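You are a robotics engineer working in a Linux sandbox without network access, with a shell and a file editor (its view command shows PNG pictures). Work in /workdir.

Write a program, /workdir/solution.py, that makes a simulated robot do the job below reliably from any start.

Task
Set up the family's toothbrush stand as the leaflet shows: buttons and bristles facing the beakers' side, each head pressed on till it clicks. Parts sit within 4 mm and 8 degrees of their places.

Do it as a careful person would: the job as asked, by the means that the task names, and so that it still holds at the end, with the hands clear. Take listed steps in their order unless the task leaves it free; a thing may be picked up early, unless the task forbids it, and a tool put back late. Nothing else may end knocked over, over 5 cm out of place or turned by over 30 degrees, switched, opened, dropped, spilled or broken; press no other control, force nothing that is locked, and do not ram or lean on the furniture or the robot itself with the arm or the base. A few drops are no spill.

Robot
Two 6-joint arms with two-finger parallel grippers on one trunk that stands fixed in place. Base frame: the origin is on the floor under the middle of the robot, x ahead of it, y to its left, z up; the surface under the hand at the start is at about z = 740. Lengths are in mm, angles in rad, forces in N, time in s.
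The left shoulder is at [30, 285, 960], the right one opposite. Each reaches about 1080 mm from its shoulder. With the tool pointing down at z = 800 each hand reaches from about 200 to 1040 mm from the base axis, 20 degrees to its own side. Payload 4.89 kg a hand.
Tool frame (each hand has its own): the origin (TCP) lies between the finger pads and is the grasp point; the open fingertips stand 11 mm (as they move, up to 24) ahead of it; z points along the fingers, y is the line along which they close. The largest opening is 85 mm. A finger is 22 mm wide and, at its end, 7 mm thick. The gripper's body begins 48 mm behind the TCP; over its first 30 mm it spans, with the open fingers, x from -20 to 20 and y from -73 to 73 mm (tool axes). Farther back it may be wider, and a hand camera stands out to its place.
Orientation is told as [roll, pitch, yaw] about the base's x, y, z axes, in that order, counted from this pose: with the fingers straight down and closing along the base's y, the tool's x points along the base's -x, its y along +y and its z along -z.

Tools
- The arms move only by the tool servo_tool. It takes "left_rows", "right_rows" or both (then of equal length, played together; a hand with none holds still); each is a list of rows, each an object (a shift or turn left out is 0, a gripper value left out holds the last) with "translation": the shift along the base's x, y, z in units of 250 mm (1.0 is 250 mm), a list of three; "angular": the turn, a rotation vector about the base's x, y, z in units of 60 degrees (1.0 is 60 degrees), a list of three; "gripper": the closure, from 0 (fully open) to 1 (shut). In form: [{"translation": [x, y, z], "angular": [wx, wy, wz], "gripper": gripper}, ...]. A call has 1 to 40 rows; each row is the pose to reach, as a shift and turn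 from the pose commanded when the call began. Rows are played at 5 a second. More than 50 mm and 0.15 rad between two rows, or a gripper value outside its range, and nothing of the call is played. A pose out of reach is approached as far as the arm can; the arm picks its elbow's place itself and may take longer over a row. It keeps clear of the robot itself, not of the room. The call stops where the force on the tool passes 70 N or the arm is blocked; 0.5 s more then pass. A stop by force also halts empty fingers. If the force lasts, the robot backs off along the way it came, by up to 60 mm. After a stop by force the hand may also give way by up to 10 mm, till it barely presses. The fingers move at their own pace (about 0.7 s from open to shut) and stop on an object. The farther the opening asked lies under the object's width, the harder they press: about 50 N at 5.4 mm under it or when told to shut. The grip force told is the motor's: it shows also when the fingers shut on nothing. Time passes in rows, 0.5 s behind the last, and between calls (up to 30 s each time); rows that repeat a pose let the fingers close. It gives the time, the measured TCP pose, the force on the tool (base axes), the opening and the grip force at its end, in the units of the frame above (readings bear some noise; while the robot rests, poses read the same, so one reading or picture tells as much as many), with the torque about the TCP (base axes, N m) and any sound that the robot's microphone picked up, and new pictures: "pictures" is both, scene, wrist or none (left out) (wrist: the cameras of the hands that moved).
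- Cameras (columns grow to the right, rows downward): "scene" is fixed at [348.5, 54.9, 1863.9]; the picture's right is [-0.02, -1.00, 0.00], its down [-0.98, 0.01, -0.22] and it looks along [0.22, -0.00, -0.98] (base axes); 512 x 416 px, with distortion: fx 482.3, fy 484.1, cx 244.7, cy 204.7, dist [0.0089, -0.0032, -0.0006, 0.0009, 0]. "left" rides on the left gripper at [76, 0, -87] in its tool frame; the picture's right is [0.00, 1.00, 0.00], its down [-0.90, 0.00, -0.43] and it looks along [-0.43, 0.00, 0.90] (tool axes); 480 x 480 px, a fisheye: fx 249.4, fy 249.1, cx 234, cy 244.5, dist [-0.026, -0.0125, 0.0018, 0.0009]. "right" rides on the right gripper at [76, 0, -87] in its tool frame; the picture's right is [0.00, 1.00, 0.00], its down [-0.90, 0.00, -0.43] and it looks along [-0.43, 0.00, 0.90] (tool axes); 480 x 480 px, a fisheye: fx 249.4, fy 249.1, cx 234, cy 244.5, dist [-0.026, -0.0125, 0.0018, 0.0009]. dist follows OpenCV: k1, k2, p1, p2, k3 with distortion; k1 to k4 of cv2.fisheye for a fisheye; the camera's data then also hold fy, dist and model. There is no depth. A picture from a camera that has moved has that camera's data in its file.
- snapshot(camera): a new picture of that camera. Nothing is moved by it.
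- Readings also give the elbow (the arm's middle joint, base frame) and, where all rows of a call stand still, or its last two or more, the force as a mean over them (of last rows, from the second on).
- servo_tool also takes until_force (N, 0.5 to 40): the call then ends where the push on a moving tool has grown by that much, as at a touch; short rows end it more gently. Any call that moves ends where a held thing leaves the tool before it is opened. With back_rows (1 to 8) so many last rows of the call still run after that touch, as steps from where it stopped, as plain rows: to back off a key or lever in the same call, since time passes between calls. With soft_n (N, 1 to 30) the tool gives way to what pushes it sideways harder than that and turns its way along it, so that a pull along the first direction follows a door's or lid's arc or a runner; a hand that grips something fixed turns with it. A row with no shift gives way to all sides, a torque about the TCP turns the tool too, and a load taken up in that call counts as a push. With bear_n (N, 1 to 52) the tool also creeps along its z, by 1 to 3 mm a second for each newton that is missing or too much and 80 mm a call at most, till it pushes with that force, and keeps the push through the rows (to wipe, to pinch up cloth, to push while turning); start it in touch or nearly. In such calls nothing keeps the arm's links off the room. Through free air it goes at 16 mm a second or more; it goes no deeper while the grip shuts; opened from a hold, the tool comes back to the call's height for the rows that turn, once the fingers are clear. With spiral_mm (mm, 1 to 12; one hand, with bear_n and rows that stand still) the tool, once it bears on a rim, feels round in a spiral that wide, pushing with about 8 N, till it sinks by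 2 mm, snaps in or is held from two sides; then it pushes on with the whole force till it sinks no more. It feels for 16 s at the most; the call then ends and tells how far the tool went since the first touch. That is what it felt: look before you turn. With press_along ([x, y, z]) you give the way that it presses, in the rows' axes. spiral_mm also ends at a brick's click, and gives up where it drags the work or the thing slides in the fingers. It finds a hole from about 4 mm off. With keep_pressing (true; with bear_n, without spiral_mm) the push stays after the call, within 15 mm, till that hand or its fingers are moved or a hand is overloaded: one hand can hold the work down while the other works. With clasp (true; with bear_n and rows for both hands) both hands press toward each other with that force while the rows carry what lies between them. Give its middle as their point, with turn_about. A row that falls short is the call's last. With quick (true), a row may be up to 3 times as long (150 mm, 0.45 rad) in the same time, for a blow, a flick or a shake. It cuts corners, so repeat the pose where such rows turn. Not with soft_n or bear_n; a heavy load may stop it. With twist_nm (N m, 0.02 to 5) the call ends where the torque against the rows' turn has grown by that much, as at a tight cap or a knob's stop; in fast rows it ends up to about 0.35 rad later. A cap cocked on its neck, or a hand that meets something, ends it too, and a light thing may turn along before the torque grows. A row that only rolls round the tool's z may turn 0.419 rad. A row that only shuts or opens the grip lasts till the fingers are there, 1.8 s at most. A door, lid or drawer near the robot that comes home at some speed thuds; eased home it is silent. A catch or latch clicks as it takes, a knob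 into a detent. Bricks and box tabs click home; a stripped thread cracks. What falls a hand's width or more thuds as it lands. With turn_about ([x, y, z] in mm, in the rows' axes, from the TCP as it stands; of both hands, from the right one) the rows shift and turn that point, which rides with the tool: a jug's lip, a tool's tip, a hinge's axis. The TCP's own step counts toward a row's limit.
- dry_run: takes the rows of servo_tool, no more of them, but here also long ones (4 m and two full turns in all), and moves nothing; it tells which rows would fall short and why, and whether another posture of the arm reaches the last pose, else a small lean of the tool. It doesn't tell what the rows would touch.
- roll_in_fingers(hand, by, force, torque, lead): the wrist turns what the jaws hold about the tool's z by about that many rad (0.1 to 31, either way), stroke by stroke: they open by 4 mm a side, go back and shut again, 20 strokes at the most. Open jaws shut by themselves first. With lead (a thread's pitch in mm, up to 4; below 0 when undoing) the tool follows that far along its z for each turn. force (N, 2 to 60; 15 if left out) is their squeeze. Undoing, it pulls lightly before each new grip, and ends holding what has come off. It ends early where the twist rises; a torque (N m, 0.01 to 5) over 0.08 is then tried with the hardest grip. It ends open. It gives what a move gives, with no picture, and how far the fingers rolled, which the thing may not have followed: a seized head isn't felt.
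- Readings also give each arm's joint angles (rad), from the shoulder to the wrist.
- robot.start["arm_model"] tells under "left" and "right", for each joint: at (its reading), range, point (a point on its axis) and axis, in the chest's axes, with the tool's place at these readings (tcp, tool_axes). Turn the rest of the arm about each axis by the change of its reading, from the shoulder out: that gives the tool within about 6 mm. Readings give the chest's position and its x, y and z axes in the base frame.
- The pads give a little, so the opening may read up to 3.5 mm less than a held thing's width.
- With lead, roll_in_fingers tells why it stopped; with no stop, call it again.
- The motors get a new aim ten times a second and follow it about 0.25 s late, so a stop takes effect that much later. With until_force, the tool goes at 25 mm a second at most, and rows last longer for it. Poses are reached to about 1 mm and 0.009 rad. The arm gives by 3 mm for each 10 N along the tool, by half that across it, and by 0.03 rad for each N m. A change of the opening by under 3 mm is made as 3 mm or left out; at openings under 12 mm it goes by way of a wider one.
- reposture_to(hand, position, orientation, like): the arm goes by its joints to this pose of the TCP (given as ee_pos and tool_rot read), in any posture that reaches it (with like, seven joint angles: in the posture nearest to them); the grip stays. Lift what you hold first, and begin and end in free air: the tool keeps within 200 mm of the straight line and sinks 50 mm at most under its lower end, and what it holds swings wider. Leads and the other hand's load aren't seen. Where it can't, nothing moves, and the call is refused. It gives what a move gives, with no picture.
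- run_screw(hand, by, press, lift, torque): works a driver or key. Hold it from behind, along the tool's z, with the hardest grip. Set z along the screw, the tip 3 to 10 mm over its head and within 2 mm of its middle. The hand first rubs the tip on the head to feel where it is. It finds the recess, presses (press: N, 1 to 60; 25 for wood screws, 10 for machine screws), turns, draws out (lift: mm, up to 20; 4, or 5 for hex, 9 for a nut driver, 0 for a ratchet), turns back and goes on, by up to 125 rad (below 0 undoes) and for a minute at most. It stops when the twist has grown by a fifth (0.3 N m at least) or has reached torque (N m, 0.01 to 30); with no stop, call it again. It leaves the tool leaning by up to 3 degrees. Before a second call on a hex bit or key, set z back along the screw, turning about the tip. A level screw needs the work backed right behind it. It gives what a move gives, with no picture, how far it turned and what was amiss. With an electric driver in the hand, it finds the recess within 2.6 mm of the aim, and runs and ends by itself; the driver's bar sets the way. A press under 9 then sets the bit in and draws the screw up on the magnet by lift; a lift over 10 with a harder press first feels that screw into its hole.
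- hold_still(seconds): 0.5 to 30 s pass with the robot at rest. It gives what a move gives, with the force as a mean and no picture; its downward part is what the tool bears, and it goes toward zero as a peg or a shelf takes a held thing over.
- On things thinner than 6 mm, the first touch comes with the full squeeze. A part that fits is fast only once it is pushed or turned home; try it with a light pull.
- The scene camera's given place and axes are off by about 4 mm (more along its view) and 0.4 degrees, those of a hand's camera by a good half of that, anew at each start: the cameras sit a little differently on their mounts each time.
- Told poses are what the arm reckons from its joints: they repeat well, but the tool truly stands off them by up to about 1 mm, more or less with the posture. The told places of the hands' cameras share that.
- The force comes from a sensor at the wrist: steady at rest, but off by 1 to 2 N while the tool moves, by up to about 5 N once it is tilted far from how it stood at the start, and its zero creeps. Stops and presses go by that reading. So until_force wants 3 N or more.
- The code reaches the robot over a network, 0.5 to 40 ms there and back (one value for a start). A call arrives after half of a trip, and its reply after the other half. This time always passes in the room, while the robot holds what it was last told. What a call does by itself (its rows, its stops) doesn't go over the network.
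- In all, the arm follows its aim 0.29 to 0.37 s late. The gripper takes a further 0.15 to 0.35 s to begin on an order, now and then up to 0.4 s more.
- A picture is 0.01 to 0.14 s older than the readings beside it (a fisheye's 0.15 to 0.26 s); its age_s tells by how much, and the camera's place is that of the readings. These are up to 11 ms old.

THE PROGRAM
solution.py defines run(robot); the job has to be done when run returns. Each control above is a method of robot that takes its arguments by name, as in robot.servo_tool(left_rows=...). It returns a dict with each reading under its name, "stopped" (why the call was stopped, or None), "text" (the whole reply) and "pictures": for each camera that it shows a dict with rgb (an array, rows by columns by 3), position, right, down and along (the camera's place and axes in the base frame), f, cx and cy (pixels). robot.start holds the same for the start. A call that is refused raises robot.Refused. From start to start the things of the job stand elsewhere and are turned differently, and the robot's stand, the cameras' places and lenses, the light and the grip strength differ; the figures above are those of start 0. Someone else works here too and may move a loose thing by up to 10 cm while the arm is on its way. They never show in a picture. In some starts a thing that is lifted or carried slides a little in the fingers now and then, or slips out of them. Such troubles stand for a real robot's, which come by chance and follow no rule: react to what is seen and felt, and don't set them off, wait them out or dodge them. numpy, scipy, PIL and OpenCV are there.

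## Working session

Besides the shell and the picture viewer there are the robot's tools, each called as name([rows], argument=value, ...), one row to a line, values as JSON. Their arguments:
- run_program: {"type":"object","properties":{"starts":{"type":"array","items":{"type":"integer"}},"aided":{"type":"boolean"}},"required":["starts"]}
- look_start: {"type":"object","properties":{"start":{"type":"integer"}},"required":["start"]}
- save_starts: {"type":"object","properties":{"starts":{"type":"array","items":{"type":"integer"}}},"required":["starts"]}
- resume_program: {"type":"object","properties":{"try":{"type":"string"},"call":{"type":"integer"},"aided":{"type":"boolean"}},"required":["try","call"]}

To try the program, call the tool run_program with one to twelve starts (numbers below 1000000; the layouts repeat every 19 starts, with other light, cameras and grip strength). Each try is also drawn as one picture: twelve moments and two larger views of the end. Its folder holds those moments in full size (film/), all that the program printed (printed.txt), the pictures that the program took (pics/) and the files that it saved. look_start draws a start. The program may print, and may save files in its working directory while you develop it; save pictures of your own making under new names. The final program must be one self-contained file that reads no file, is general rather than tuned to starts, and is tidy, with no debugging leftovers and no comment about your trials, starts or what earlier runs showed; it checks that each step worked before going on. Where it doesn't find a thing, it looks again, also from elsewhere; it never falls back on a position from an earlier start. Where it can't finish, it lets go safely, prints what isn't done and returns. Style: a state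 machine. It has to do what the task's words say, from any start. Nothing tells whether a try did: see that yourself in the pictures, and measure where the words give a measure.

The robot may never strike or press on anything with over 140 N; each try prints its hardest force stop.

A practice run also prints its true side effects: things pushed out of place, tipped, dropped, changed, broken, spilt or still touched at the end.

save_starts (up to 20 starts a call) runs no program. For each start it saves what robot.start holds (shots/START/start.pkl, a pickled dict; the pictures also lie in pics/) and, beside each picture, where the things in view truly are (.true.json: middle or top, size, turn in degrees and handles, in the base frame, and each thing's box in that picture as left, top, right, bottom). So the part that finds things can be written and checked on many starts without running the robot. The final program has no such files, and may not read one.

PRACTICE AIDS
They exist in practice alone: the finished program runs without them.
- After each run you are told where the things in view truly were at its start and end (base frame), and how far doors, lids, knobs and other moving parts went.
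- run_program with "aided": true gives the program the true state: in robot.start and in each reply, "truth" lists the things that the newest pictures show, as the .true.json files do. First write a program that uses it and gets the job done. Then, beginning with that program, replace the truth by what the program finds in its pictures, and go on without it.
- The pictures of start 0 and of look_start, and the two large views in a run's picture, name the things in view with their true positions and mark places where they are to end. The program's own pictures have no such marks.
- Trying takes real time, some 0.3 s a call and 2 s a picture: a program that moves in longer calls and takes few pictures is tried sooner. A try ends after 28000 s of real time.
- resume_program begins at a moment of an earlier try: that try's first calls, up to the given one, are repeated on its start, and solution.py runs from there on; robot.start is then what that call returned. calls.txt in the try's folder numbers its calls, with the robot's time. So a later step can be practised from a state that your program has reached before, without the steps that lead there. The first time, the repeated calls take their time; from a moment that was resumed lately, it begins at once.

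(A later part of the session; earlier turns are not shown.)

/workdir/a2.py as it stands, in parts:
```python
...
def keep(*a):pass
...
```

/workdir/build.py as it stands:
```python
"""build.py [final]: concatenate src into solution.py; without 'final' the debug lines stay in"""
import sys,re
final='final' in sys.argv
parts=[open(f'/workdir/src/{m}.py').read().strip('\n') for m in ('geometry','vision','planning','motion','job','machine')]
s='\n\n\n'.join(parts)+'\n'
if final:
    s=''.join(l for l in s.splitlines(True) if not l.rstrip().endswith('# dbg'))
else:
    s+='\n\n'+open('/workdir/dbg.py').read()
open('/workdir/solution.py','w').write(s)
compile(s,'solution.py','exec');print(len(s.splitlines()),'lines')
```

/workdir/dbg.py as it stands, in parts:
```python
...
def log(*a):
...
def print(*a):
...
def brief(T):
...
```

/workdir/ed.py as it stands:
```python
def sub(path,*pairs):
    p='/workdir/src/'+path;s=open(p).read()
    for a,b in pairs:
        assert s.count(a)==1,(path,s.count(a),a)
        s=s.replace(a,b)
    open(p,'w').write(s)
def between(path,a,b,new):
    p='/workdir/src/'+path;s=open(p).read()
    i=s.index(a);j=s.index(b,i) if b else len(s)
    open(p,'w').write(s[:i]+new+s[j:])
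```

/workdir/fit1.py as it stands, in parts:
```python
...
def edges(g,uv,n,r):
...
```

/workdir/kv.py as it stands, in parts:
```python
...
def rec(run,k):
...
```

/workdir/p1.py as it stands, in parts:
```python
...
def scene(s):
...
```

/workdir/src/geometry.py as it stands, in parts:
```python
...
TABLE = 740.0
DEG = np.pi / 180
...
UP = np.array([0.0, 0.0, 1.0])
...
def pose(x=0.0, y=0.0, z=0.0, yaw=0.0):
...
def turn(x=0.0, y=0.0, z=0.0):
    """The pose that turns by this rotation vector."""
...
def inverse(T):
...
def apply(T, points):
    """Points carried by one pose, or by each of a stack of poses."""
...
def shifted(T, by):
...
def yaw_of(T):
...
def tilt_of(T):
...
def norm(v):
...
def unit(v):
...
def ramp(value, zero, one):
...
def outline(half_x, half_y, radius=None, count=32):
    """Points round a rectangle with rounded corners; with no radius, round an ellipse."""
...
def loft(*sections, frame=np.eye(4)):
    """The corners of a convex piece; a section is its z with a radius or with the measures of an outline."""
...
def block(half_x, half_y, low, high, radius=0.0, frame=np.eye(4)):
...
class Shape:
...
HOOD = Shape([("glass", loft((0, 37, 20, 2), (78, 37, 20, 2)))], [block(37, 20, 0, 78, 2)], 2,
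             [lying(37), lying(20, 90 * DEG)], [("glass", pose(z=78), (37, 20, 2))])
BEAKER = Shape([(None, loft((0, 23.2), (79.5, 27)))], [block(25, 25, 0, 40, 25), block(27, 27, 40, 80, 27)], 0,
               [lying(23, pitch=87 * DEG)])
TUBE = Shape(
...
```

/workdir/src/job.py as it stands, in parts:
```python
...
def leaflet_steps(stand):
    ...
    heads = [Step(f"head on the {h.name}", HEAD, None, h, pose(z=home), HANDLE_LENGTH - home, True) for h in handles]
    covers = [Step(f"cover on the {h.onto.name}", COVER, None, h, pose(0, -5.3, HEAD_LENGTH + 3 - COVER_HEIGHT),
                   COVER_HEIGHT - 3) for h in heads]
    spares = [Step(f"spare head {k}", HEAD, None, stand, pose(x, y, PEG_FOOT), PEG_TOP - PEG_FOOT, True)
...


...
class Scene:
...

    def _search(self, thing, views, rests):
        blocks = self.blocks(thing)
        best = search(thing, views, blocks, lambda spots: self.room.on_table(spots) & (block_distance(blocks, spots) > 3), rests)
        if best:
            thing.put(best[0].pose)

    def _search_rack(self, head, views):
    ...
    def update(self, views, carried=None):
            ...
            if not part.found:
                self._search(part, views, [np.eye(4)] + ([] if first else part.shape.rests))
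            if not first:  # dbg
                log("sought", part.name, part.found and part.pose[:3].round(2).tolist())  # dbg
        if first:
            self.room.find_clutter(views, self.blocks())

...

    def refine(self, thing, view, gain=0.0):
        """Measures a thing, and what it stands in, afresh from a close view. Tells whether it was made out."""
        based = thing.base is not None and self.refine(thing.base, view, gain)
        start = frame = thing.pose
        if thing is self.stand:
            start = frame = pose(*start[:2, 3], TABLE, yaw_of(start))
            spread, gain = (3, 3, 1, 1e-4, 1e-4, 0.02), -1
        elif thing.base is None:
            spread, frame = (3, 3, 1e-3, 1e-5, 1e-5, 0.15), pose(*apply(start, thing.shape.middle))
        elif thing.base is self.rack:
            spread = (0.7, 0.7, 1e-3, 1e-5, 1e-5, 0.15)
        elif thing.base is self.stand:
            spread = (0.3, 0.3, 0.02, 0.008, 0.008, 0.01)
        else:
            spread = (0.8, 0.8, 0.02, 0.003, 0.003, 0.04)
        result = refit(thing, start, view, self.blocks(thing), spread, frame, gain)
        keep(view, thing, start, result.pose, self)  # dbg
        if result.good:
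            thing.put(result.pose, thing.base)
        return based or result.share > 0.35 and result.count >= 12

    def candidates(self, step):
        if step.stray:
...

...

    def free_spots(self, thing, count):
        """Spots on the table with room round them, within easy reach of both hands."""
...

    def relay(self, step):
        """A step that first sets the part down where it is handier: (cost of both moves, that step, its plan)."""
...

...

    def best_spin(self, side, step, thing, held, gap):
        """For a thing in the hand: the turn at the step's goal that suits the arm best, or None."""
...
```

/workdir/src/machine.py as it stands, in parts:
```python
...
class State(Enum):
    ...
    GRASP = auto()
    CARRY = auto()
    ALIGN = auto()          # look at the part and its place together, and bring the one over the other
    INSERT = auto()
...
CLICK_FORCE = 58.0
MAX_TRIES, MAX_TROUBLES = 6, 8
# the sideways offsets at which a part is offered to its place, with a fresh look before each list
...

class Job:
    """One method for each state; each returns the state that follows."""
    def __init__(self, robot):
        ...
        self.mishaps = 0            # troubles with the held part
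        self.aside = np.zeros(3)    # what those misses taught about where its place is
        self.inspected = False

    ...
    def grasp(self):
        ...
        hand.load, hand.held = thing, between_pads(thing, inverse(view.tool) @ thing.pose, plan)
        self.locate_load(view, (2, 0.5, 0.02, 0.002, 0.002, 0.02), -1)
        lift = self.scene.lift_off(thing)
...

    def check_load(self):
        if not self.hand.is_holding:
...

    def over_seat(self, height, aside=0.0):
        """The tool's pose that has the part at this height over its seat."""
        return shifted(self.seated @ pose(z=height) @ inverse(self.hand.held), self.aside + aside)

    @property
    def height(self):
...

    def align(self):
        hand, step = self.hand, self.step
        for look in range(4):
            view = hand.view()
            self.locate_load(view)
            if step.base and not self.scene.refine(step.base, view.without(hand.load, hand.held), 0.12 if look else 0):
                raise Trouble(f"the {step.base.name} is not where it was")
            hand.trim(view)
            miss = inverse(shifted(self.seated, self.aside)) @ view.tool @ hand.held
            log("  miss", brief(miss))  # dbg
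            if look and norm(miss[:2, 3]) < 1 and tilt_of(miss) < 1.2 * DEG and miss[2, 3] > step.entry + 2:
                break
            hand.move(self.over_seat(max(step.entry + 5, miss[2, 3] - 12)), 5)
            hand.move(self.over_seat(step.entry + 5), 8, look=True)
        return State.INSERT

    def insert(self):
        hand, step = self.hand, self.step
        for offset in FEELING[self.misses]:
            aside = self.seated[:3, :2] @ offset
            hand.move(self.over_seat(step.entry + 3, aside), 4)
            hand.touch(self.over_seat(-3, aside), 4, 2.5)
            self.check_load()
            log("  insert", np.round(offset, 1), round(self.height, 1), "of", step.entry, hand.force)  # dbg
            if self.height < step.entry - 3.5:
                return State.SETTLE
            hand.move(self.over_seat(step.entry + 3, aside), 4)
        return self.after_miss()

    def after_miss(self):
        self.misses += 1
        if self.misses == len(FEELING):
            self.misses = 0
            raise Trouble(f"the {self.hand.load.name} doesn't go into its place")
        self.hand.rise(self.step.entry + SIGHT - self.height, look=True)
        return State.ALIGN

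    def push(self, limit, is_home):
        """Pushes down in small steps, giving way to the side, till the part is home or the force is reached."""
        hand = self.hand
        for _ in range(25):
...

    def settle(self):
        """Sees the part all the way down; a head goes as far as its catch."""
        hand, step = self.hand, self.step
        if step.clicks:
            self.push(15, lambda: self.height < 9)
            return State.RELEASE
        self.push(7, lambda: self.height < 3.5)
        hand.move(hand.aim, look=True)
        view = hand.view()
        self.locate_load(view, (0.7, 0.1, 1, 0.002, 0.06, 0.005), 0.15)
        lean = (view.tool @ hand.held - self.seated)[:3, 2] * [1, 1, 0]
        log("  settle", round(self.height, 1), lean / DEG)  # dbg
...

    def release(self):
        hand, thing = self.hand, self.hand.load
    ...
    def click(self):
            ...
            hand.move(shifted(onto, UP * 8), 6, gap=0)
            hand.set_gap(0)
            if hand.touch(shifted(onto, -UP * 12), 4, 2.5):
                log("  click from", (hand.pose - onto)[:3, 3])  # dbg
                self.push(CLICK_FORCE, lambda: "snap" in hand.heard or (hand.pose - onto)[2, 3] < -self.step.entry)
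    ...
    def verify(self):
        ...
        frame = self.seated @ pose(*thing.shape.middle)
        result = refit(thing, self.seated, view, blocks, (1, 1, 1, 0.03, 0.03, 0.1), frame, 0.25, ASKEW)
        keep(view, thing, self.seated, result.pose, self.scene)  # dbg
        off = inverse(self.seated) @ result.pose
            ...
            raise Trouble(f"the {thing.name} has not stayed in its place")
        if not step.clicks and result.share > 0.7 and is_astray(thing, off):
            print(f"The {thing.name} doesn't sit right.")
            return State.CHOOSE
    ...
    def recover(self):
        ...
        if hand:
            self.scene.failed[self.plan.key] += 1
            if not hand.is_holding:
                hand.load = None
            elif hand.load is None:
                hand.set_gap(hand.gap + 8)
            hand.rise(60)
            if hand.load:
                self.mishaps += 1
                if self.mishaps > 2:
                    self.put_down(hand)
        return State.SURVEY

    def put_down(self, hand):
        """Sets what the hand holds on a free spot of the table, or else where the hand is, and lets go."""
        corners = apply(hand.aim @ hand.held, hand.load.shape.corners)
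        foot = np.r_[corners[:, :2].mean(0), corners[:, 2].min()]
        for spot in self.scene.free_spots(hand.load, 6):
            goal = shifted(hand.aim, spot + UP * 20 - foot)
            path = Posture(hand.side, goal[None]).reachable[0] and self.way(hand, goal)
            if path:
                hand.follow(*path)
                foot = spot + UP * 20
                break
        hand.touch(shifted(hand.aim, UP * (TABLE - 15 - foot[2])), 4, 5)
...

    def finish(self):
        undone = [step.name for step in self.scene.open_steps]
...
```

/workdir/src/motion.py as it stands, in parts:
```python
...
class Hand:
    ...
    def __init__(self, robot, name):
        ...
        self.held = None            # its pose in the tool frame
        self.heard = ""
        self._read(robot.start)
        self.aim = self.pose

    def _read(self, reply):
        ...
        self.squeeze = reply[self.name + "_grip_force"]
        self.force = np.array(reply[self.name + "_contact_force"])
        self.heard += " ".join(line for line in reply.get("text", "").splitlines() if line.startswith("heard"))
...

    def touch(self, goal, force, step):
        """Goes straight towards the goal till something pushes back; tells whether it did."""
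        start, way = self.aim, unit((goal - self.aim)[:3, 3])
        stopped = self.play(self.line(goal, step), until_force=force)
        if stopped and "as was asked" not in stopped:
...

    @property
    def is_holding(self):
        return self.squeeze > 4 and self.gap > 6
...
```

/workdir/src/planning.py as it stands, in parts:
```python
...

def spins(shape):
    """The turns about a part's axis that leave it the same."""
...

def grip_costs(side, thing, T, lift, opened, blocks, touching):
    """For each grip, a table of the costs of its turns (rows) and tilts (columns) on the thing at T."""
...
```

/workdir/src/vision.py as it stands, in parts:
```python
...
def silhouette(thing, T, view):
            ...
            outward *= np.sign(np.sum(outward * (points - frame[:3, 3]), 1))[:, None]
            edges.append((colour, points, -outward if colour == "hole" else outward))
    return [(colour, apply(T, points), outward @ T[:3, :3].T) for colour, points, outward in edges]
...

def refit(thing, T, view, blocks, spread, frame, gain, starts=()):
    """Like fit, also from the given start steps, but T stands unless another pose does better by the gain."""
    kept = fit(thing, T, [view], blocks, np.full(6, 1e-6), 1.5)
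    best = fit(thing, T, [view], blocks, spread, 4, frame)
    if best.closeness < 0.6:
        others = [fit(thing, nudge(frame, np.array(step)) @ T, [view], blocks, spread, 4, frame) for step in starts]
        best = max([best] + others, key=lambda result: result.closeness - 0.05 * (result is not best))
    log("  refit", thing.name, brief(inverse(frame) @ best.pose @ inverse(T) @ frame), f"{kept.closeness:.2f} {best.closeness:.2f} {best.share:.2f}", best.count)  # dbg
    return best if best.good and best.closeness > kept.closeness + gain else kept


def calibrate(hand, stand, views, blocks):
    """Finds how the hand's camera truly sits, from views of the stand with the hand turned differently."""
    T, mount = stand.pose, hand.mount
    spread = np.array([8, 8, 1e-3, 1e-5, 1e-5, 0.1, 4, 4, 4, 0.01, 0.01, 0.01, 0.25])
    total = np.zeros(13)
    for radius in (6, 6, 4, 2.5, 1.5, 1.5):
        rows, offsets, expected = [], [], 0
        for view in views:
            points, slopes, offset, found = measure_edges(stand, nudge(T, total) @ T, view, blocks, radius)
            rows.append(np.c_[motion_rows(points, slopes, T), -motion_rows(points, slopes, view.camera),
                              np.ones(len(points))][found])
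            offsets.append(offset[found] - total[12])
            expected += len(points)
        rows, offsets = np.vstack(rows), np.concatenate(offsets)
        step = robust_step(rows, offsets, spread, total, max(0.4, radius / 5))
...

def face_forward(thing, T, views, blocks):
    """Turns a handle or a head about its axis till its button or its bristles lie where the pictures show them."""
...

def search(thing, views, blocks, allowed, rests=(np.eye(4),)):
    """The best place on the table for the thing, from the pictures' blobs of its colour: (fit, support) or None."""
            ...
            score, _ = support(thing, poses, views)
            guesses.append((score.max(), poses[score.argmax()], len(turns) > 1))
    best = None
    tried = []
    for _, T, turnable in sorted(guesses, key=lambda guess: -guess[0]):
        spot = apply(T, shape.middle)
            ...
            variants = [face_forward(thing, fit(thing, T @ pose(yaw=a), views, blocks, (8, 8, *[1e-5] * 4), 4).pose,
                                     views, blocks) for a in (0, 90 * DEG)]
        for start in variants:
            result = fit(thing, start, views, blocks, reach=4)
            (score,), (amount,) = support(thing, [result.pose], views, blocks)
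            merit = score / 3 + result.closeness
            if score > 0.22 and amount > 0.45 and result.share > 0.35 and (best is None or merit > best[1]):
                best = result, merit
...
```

```bash
cd /workdir && cp -r src src_014
cat > u1.py <<'E'
from ed import sub,between
sub('src/geometry.py',
 ('''BEAKER = Shape([(None, loft((0, 23.2), (79.5, 27)))], [block(25, 25, 0, 40, 25), block(27, 27, 40, 80, 27)], 0,
               [lying(23, pitch=87 * DEG)])''','''BEAKER = Shape([(None, loft((0, 23.2), (79.5, 27)))], [block(25, 25, 0, 40, 25), block(27, 27, 40, 80, 27)], 0,
               [lying(23, pitch=87 * DEG)])'''))
between('src/vision.py','def refit(','def calibrate(','''def refit(thing, T, view, blocks, spread, frame, gain, starts=()):
    """Like fit, also from the given other poses, but T stands unless another pose does better by the gain."""
    kept = fit(thing, T, [view], blocks, np.full(6, 1e-6), 1.5)
    best = fit(thing, T, [view], blocks, spread, 4, frame)
    others = [fit(thing, start, [view], blocks, spread, 4, start @ inverse(T) @ frame) for start in starts]
    best = max([best] + others, key=lambda result: result.closeness - 0.04 * (result is not best))
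    log("  refit", thing.name, brief(inverse(frame) @ best.pose @ inverse(T) @ frame), f"{kept.closeness:.2f} {best.closeness:.2f} {best.share:.2f}", best.count)  # dbg
    return best if best.good and best.closeness > kept.closeness + gain else kept


def slide_of(thing, T, view, blocks):
    """The rise (below 0: the drop) that best explains a held thing's edges, and how much better than none it does."""
    rises = np.arange(-18, 6.1, 0.5)
    scores = []
    for rise in rises:
        _, slopes, offsets, found = measure_edges(thing, shifted(T, UP * rise), view, blocks, 1.5)
        weights = np.clip(np.abs(slopes @ UP) - 0.15, 0, 1)
        scores.append(np.sum(weights * found / (1 + (offsets / 0.6) ** 2)) / (weights.sum() + 3))
    scores = np.array(scores)
    moved = scores * (np.abs(rises) >= 2)
    log("  slide", rises[moved.argmax()], f"{scores[np.abs(rises) <= 1].max():.2f} {moved.max():.2f}")  # dbg
    return rises[moved.argmax()], moved.max() - scores[np.abs(rises) <= 1].max()


''')
between('src/vision.py','def face_forward(','def search(','''def front_votes(thing, poses, views, blocks):
    """For each pose of a handle or a head: how well the pictures show its button or its bristles there."""
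    if thing.shape is HEAD:
        spots = [apply(FACE, [x, y, z]) for x, y in outline(4, 4, 4, 4) for z in (6, 10)]
    else:
        spots = [apply(frame, [0, y * size[1], 0]) for _, frame, size in HANDLE.marks for y in (-0.6, 0, 0.6)]
    poses = np.asarray(poses)
    points = apply(poses, spots)
    votes = np.zeros(len(poses))
    for view in views:
        facing = -np.sum(unit(view.eye - points[:, 0]) * poses[:, :3, 1], 1)
        weights = view.sees(points, blocks) * (200 / norm(view.eye - points)) ** 2
        if thing.shape is HEAD:
            votes += (weights * view.shows("bristle", view.project(points))).mean(1)
        else:
            rgb = view.sample(view.rgb, view.project(points)) / view.grey
            whiteness = ramp(rgb.min(-1), 1.1, 1.6) * ramp(rgb.min(-1) / (rgb.max(-1) + 1e-3), 0.55, 0.75)
            votes += (weights * (whiteness - 0.04)).mean(1) * ramp(facing, 0.15, 0.5)
    return votes


def face_forward(thing, T, views, blocks):
    """Turns a handle or a head about its axis till its front lies where the pictures show it."""
    poses = np.array([T @ pose(yaw=a) for a in np.arange(0, 360, 5) * DEG])
    votes = front_votes(thing, poses, views, blocks)
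    return poses[sum(np.roll(votes, k) * (4 - abs(k)) for k in range(-3, 4)).argmax()]


''')
sub('src/vision.py',
 ("guesses.append((score.max(), poses[score.argmax()], len(turns) > 1))","guesses.append((score.max(), poses[score.argmax()], rest, len(turns) > 1))"),
 ("for _, T, turnable in sorted(","for _, T, rest, turnable in sorted("),
 ('''                                     views, blocks) for a in (0, 90 * DEG)]
''','''                                     views, blocks) for a in (0, 90 * DEG)]
        elif shape is HANDLE:
            rolls = [fit(thing, T @ inverse(rest) @ other, views, blocks, reach=4).pose
                     for other in rests if other[2, 2] < 0.9 and abs(other[2, 3] - rest[2, 3]) < 5]
            variants = [rolls[front_votes(thing, rolls, views, blocks).argmax()]]
'''))
E
python u1.py && cat ed.py
```

```text
Traceback (most recent call last):
  File "/workdir/u1.py", line 2, in <module>
    sub('src/geometry.py',
    ~~~^^^^^^^^^^^^^^^^^^^
  File "/workdir/ed.py", line 2, in sub
    p='/workdir/src/'+path;s=open(p).read()
                             ~~~~^^^
FileNotFoundError: [Errno 2] No such file or directory: '/workdir/src/src/geometry.py'
```

```bash
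cd /workdir && sed -i "s#'src/#'#g" u1.py && python u1.py && python - <<'E'
from ed import sub
sub('vision.py',("""            edges.append((colour, points, -outward if colour == "hole" else outward))""","""            edges.append((colour or thing.colour, points, -outward if colour == "hole" else outward))"""))
E
cat > a7.py <<'E'
from kv import *
data={'BEAKER':[],'HOOD':[]}
for s in range(2,10):
    run=f'014_start{s}';K=kept(run)
    L=open(f'runs/{run}/log.txt').read().splitlines()
    grips={int(l.split(']')[0][1:]) for l in L if '] grip ' in l}
    for i,a in enumerate(K):
        if a['own'] and a['call'] in grips and a['shape'] in data and tilt_of(a['after'])<.1:
            data[a['shape']].append((rec(run,a),a['after'],True))
            p=K[i-1];data[a['shape']].append((rec(run,p),p['after'],False))
def markoff(t,T,v,b):
    col,P,O=silhouette(t,T,v)[-1];seen=v.sees(P,b);P,O=P[seen],O[seen]
    px=v.project(P);S=v.project(P[:,None]+.1*np.eye(3))-px[:,None]
    n=unit(np.einsum("kij,ki->kj",np.linalg.pinv(S).transpose(0,2,1),O))
    off,ok=find_edges(v,col,px,n,4);loc=apply(inverse(T),P);e=apply(inverse(T),v.eye)
    near=(loc[:,:2]@unit(e[:2]))>(20 if t.shape is BEAKER else 36.5)
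    far=(loc[:,:2]@unit(e[:2]))<-(20 if t.shape is BEAKER else 36.5)
    sl=np.einsum("kij,kj->ki",S*10,n);mm=off/np.abs(np.sum(sl*unit((loc*[1,1,0])@T[:3,:3].T),1))
    return [np.median(mm[q&ok]) if (q&ok).sum()>3 else np.nan for q in (near,far)]
BEAKER.marks=[(None,pose(z=79.5),(27,27,27))]
for sh in data:
    for held in (False,True):
        print(sh,held,np.array([markoff(t,T,v,b) for (v,t,b),T,h in data[sh] if h==held]).T)
E
python a7.py
```

```text
BEAKER False [[-1.07  0.18 -1.15 -1.26 -0.01 -1.3   0.26 -1.16 -1.28  0.3  -0.23 -0.77 -0.27 -1.12 -1.25]
 [ 0.35 -0.54  0.62  0.43  0.4   0.4   0.29  0.33  0.56  0.07 -0.24  2.01 -0.61  0.3   0.24]]
BEAKER True [[-0.64 -1.34 -1.26 -0.62 -0.61 -0.27 -0.3  -0.09 -0.31 -0.43 -1.02  1.28 -0.29 -1.08 -0.64]
 [ 0.36 -0.16  0.8   0.03  0.33  0.7  -0.02  0.33  0.46  0.44  0.44  1.25 -0.47  1.37 -0.08]]
HOOD False [[ 0.72  0.49  0.39  1.9   0.83  0.3   0.79  1.06]
 [-0.31 -0.2  -0.46  0.26 -0.05  0.37 -0.2   0.3 ]]
HOOD True [[ 1.11  0.85  0.07  0.1   1.07  0.22  0.9   0.25]
 [  nan  0.3  -3.32 -0.13 -0.09   nan   nan   nan]]
```

```bash
cd /workdir && cat > u2.py <<'E'
from ed import sub,between
sub('vision.py',("edges.append((colour or thing.colour, points,","edges.append((colour, points,"))
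sub('geometry.py',('[("glass", pose(z=78), (37, 20, 2))]','[("glass", pose(z=77.7), (37.4, 20, 2))]'))
sub('job.py',
 ('''pose(0, -5.3, HEAD_LENGTH + 3 - COVER_HEIGHT),
                   COVER_HEIGHT - 3) for h in heads]''','''pose(0, -5.3, HEAD_LENGTH + 2 - COVER_HEIGHT),
                   COVER_HEIGHT - 2) for h in heads]'''),
 ('''    def _search(self, thing, views, rests):
        blocks = self.blocks(thing)
        best = search(thing, views, blocks, lambda spots: self.room.on_table(spots) & (block_distance(blocks, spots) > 3), rests)
        if best:
            thing.put(best[0].pose)
''','''    def _search(self, thing, views, rests, on_stand=False):
        blocks = self.blocks(thing)

        def allowed(spots):
            if on_stand:
                inside = block_distance(self.stand.blocks(), spots * [1, 1, 0] + UP * TABLE) < 1
            else:
                inside = self.room.on_table(spots)
            return inside & (block_distance(blocks, spots) > 3)

        best = search(thing, views, blocks, allowed, [pose(z=STAND_TOP * on_stand) @ rest for rest in rests])
        if best:
            thing.put(best[0].pose)
'''),
 ('''                self._search(part, views, [np.eye(4)] + ([] if first else part.shape.rests))
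''','''                self._search(part, views, [np.eye(4)] + ([] if first else part.shape.rests))
            if not part.found and not first:
                self._search(part, views, [np.eye(4)] + part.shape.rests, on_stand=True)
'''))
between('job.py','    def refine(self','    def candidates(','''    def refine(self, thing, view, gain=0.0):
        """Measures a thing, and what it stands in, afresh from a close view. Tells whether it was made out."""
        based = thing.base is not None and self.refine(thing.base, view, gain)
        start = frame = thing.pose
        if thing is self.stand:
            start = frame = pose(*start[:2, 3], TABLE, yaw_of(start))
            spread, gain = (3, 3, 1, 1e-4, 1e-4, 0.02), -1
        elif thing.base is None:
            spread, frame = (3, 3, 1e-3, 1e-5, 1e-5, 0.15), pose(*apply(start, thing.shape.middle))
        elif thing.base is self.rack:
            spread = (0.7, 0.7, 1e-3, 1e-5, 1e-5, 0.15)
        elif thing.base is self.stand:
            return based    # its hole tells its place better than its outline, which mirrors the white stand
        else:
            spread = (0.6, 0.6, 1e-3, 1e-5, 1e-5, 0.02)
        result = refit(thing, start, view, self.blocks(thing), spread, frame, gain)
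        keep(view, thing, start, result.pose, self)  # dbg
        if result.good:
            thing.put(result.pose, thing.base)
        return based or result.share > 0.35 and result.count >= 12

''')
between('job.py','    def free_spots(','    def relay(','''    def free_spots(self, thing, count, near=(620, 0)):
        """Spots on the table with room round them; unless told otherwise, within easy reach of both hands."""
        spots = CELLS[::5, ::5].reshape(-1, 3)
        spots = spots[self.room.on_table(spots, 70)]
        room = block_distance(self.blocks(thing), spots + UP * 10)
        merit = np.minimum(room, 90) - 0.15 * norm(spots[:, :2] - near)
        chosen = []
        for spot in spots[np.argsort(-np.where(room > 45, merit, -np.inf))[:np.sum(room > 45)]]:
            if len(chosen) < count and all(norm(spot - other) > 100 for other in chosen):
                chosen.append(spot)
        return chosen

''')
s=open('src/job.py').read();s=s[:s.index('    def best_spin(')].rstrip()+'\n';open('src/job.py','w').write(s)
between('planning.py','def spins(','def grip_costs(','')
E
python u2.py; cat ed.py; grep -n "spins" src/*.py
```

```text
def sub(path,*pairs):
    p='/workdir/src/'+path;s=open(p).read()
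    for a,b in pairs:
        assert s.count(a)==1,(path,s.count(a),a)
        s=s.replace(a,b)
    open(p,'w').write(s)
def between(path,a,b,new):
    p='/workdir/src/'+path;s=open(p).read()
    i=s.index(a);j=s.index(b,i) if b else len(s)
    open(p,'w').write(s[:i]+new+s[j:])
```

```bash
cd /workdir && cat > u3.py <<'E'
from ed import sub,between
sub('motion.py',
 ('''        self.heard = ""
        self._read(robot.start)''','''        self.heard = ""
        self.zero = np.zeros(3)
        self._read(robot.start)'''),
 ('''self.force = np.array(reply[self.name + "_contact_force"])''','''self.force = reply[self.name + "_contact_force"] - self.zero'''),
 ('''    def touch(self, goal, force, step):''','''    def tare(self):
        self.zero, self.force = self.zero + self.force, np.zeros(3)

    def touch(self, goal, force, step, **options):'''),
 ('until_force=force)','until_force=force, **options)'))
sub('machine.py',
 ('''    CARRY = auto()
''','''    GAUGE = auto()          # measure over the bare table how the part sits in the fingers
    CARRY = auto()
'''),
 ('''        self.aside = np.zeros(3)    # what those misses taught about where its place is
''','''        self.gauged = 0             # times that it was measured since it was taken up
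'''))
between('machine.py','MAX_TRIES, MAX','class Job:','''MAX_TRIES, MAX_TROUBLES, MAX_GAUGINGS = 6, 12, 6
# the sideways offsets at which a part is offered to its place; it is measured afresh between the lists
FEELING = [[(0, 0), *outline(1.3, 1.3, count=6)]] * 2 + [[(0, 0), *outline(2.5, 2.5, count=10)]]
SWINGS = [0.0] + [side * angle for angle in (0.1, 0.2, 0.35, 0.5, 0.7) for side in (1, -1)]     # between the pads
# the stages of tipping the hood in: how far a corner is inside its place, how high it is, and if the hood leans on it
TIPPING = [(3, 10, 1), (3, 4, 1), (-1.3, 4, 1), (-1.3, 4, 0), (0, 3, 0)]


def is_astray(thing, off):
    """Whether a part that is this far off its seat has to be set again."""
    turned = abs(yaw_of(off)) if thing.shape.symmetry else 0
    leans = tilt_of(off) > (2.4 if thing.shape is HOOD else 7) * DEG
    return norm(apply(off, thing.shape.middle) - thing.shape.middle) > 5 or turned > 7 * DEG or leans


''')
between('machine.py','        self.locate_load(view, (2, 0.5','    def check_load(','''        self.locate_load(view, (2, 0.5, 0.02, 0.002, 0.002, 0.02))
        unsure = tilt_of(thing.pose) > 10 * DEG or block_distance(self.scene.stand.blocks(), thing.pose[None, :3, 3])[0] < 2
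        lift = self.scene.lift_off(thing)
        self.scene.forget(thing)
        self.misses = self.mishaps = self.gauged = 0
        hand.heard = ""
        hand.move(shifted(hand.aim, UP * lift), 6)
        return State.GAUGE if unsure else State.CARRY

    def locate_load(self, view, spread, starts=()):
        """Measures how the thing sits in the fingers.

        The spread is its leeway along the pads, across them and upward; a start is a rise and a swing to try from.
        """
        hand = self.hand
        T = view.tool @ hand.held
        across = hand.held[1, :3]
        frame = T @ pose(z=self.plan.grip.height, yaw=np.arctan2(-across[0], across[1]))
        starts = [nudge(frame, np.array([0, 0, 0, 0, swing, 0])) @ shifted(T, UP * rise) for rise, swing in starts]
        result = refit(hand.load, T, view, self.scene.blocks(hand.load), spread, frame, -1, starts)
        keep(view, hand.load, T, result.pose, self.scene)  # dbg
        hand.held = inverse(view.tool) @ result.pose

    def slide(self, view):
        self.check_load()
        return slide_of(self.hand.load, view.tool @ self.hand.held, view, self.scene.blocks(self.hand.load))

    def hold_over_table(self, hand, tools, height, **options):
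        """Takes the load over a bare spot, with the hand turned as in the first of these poses that it can keep."""
        for tool in tools:
            corners = apply(tool @ hand.held, hand.load.shape.corners)
            foot = np.r_[corners[:, :2].mean(0), corners[:, 2].min()]
            for spot in self.scene.free_spots(hand.load, 12, hand.aim[:2, 3]):
                goal = shifted(tool, spot + UP * height - foot)
                path = Posture(hand.side, goal[None]).reachable[0] and self.way(hand, goal, 0)
                if path and path[1][-1] > 12:
                    hand.follow(*path, **options)
                    return True
        return False

    def gauge(self):
        """Over the white stand a held part's outline can't be trusted, so it is measured against the table's grey."""
        hand = self.hand
        self.gauged += 1
        if self.gauged > MAX_GAUGINGS:
            self.mishaps += 2
            raise Trouble(f"the {hand.load.name} doesn't keep still in the fingers")
        if self.hold_over_table(hand, [self.over_seat(0), hand.aim], 45, look=True):
            view = hand.view()
            rise, _ = self.slide(view)
            self.locate_load(view, (0.5, 0.1, 3, 0.001, 0.04, 0.003), list(itertools.product((0, rise), SWINGS))[1:])
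        return State.CARRY

''')
between('machine.py','    def over_seat(','    @property\n    def height','''    def over_seat(self, height, aside=0.0):
        """The tool's pose that has the part at this height over its seat."""
        return shifted(self.seated @ pose(z=height) @ inverse(self.hand.held), np.zeros(3) + aside)

''')
between('machine.py','    def align(','    def push(','''    def align(self):
        hand, step = self.hand, self.step
        for look in range(3):
            view = hand.view()
            keep(view, hand.load, view.tool @ hand.held, view.tool @ hand.held, self.scene)  # dbg
            if self.slide(view)[1] > (0.3 if self.gauged else 0.12):
                hand.rise(step.hover + 4 - self.height)
                return State.GAUGE
            if step.base and not self.scene.refine(step.base, view.without(hand.load, hand.held), 0.12 if look else 0):
                raise Trouble(f"the {step.base.name} is not where it was")
            hand.trim(view)
            miss = inverse(self.seated) @ view.tool @ hand.held
            log("  miss", brief(miss))  # dbg
            if look == 2 or look and norm(miss[:2, 3]) < 1.2 and tilt_of(miss) < 1.2 * DEG:
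                break
            hand.move(self.over_seat(max(step.entry + 5, miss[2, 3] - 5)), 5)
            if hand.touch(self.over_seat(step.entry + 5), 5, 5, look=True):
                return self.after_miss()
        return State.INSERT

    def insert(self):
        hand, step = self.hand, self.step
        for offset in FEELING[self.misses]:
            aside = self.seated[:3, :2] @ offset
            hand.move(self.over_seat(step.entry + 3, aside), 4)
            hand.tare()
            tipped = step.shape is HOOD and step.base is not None
            if tipped and not self.tip_in():
                break
            met = (not tipped and hand.touch(self.over_seat(step.entry - 5, aside), 4, 1.5)
                   or hand.touch(self.over_seat(-5 if step.base else -15, aside), 4, 2.5))
            self.check_load()
            log("  insert", np.round(offset, 1), met, round(self.height, 1), "of", step.entry, hand.force)  # dbg
            if met and (step.base is None or self.height < step.entry - 3.5):
                return State.SETTLE
            if not met or tipped or self.height > step.entry + 3:
                break
            hand.move(self.over_seat(step.entry + 3, aside), 4)
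        return self.after_miss()

    def tip_in(self):
        """Dips a corner of the hood into the recess, lays it against the walls and levels the hood there."""
        hand = self.hand
        ways = []
        for x, y in ((1, 1), (-1, 1), (1, -1), (-1, -1)):
            corner = HOOD.corners.max(0) * [x, y, 0]
            ways.append([self.step.goal @ pose(*corner + [-x * inside, -y * inside, height])
                         @ turn(-y * leans * 6 * DEG, x * leans * 3.5 * DEG) @ pose(*-corner)
                         @ pose(yaw=self.plan.spin) @ inverse(hand.held) for inside, height, leans in TIPPING])
        leaning = np.array(ways)[:, 2]
        room = clearance(hand.side, leaning, hand_balls(round(hand.gap)), self.scene.obstacles(hand.side, PARK[-hand.side]))
        cost = ramp(room, 10, 0) + ramp(Posture(hand.side, leaning).stretch, 798, 815) + [0, 0, 0.3, 0.3]
        for stage, tool in enumerate(ways[cost.argmin()]):
            stopped = hand.touch(tool, 6, 2)
            log("  tip", cost.argmin(), stage, stopped, hand.force, brief(inverse(tool) @ hand.pose))  # dbg
            if stopped and stage < 2:
                return False
        return True

    def after_miss(self):
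        self.misses += 1
        self.hand.rise(self.step.hover + 4 - self.height)
        if self.misses == len(FEELING):
            self.mishaps += 2
            raise Trouble(f"the {self.hand.load.name} doesn't go into its place")
        return State.GAUGE

''')
between('machine.py','    def settle(','    def release(','''    def settle(self):
        """Sees the part all the way down; a head goes as far as its catch."""
        if self.step.clicks:
            self.push(15, lambda: self.height < 9)
        elif self.step.base:
            self.push(7, lambda: self.height < 2.5)
            if self.height > 3:
                return self.after_miss()
        return State.RELEASE

''')
sub('machine.py',
 ('''            hand.set_gap(0)
''','''            hand.set_gap(0)
            hand.tare()
'''),
 ('''        result = refit(thing, self.seated, view, blocks, (1, 1, 1, 0.03, 0.03, 0.1), frame, 0.25, ASKEW)
''','''        result = refit(thing, self.seated, view, blocks, (1, 1, 1, 0.03, 0.03, 0.05), frame, 0.05)
'''),
 ('''        if not step.clicks and result.share > 0.7 and is_astray(thing, off):
''','''        turned = self.seated @ pose(yaw=np.pi)
        backwards = thing.shape is HANDLE and np.diff(front_votes(thing, [self.seated, turned], [view], blocks))[0] > 0.03
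        if backwards:
            thing.put(turned, step.base)
        if backwards or not step.clicks and result.share > 0.7 and is_astray(thing, off):
'''),
 ('''                if self.mishaps > 2:
''','''                if self.mishaps > 2:
'''),
 ('''            if not hand.is_holding:
                hand.load = None
''','''            if not hand.is_holding:
                hand.load = None
'''))
between('machine.py','    def put_down(','    def finish(','''    def put_down(self, hand):
        """Sets what the hand holds on a free spot of the table, or else where the hand is, and lets go."""
        thing = hand.load
        self.hold_over_table(hand, [self.over_seat(0), hand.aim], 30)
        foot = apply(hand.aim @ hand.held, thing.shape.corners)[:, 2].min()
        hand.touch(shifted(hand.aim, UP * (TABLE - 15 - foot)), 4, 3)
        hand.load = None
        hand.set_gap(hand.gap + 10)
        hand.rise(free_lift(thing, hand.pose @ hand.held, hand.aim) + 10)

''')
sub('machine.py',('''        self.scene.failed[self.plan.key] += 1''','''        self.scene.failed[self.plan.key] += 1'''),
 ('''            hand.rise(60)
            if hand.load:
                self.mishaps += 1
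''','''            hand.rise(60)
            if hand.load:
                self.mishaps += 1
                self.misses = 0
'''))
E
python u3.py && python build.py && grep -n "aside\b" src/machine.py | head -20
```

```text
1959 lines
239:    def over_seat(self, height, aside=0.0):
241:        return shifted(self.seated @ pose(z=height) @ inverse(self.hand.held), np.zeros(3) + aside)
281:            aside = self.seated[:3, :2] @ offset
282:            hand.move(self.over_seat(step.entry + 3, aside), 4)
287:            met = (not tipped and hand.touch(self.over_seat(step.entry - 5, aside), 4, 1.5)
288:                   or hand.touch(self.over_seat(-5 if step.base else -15, aside), 4, 2.5))
295:            hand.move(self.over_seat(step.entry + 3, aside), 4)
```

```bash
cd /workdir && ls && python build.py && wc -l solution.py src/*.py && ls runs | tail -15
```

```text
a1.py
a2.py
a3.py
a4.py
a5.py
a6.py
a7.py
base.py
build.py
cal.pkl
col.py
dbg.py
dev.py
e1.py
ed.py
exp.py
fit1.py
h.py
kin.py
kv.py
lf.py
lg.sh
mont.py
ortho.py
p1.py
p2.py
p3.py
pics
runs
s1.py
s2.py
s3.py
sf.py
sh.py
shots
solution.py
src
src_014
start0
t1.py
t2.py
t3.py
tr.py
u1.py
u2.py
u3.py
v
w1.py
w2.py
w3.py
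w4.py
w5.py
w6.py
w7.py
w8.py
w9.py
worlds.pkl
x1.py
1959 lines
  1959 solution.py
   272 src/geometry.py
   300 src/job.py
   450 src/machine.py
   113 src/motion.py
   248 src/planning.py
   523 src/vision.py
  3865 total
011_start15
011_start16
011_start17
011_start18
012_start0
012_start1
013_start0
014_start2
014_start3
014_start4
014_start5
014_start6
014_start7
014_start8
014_start9
```

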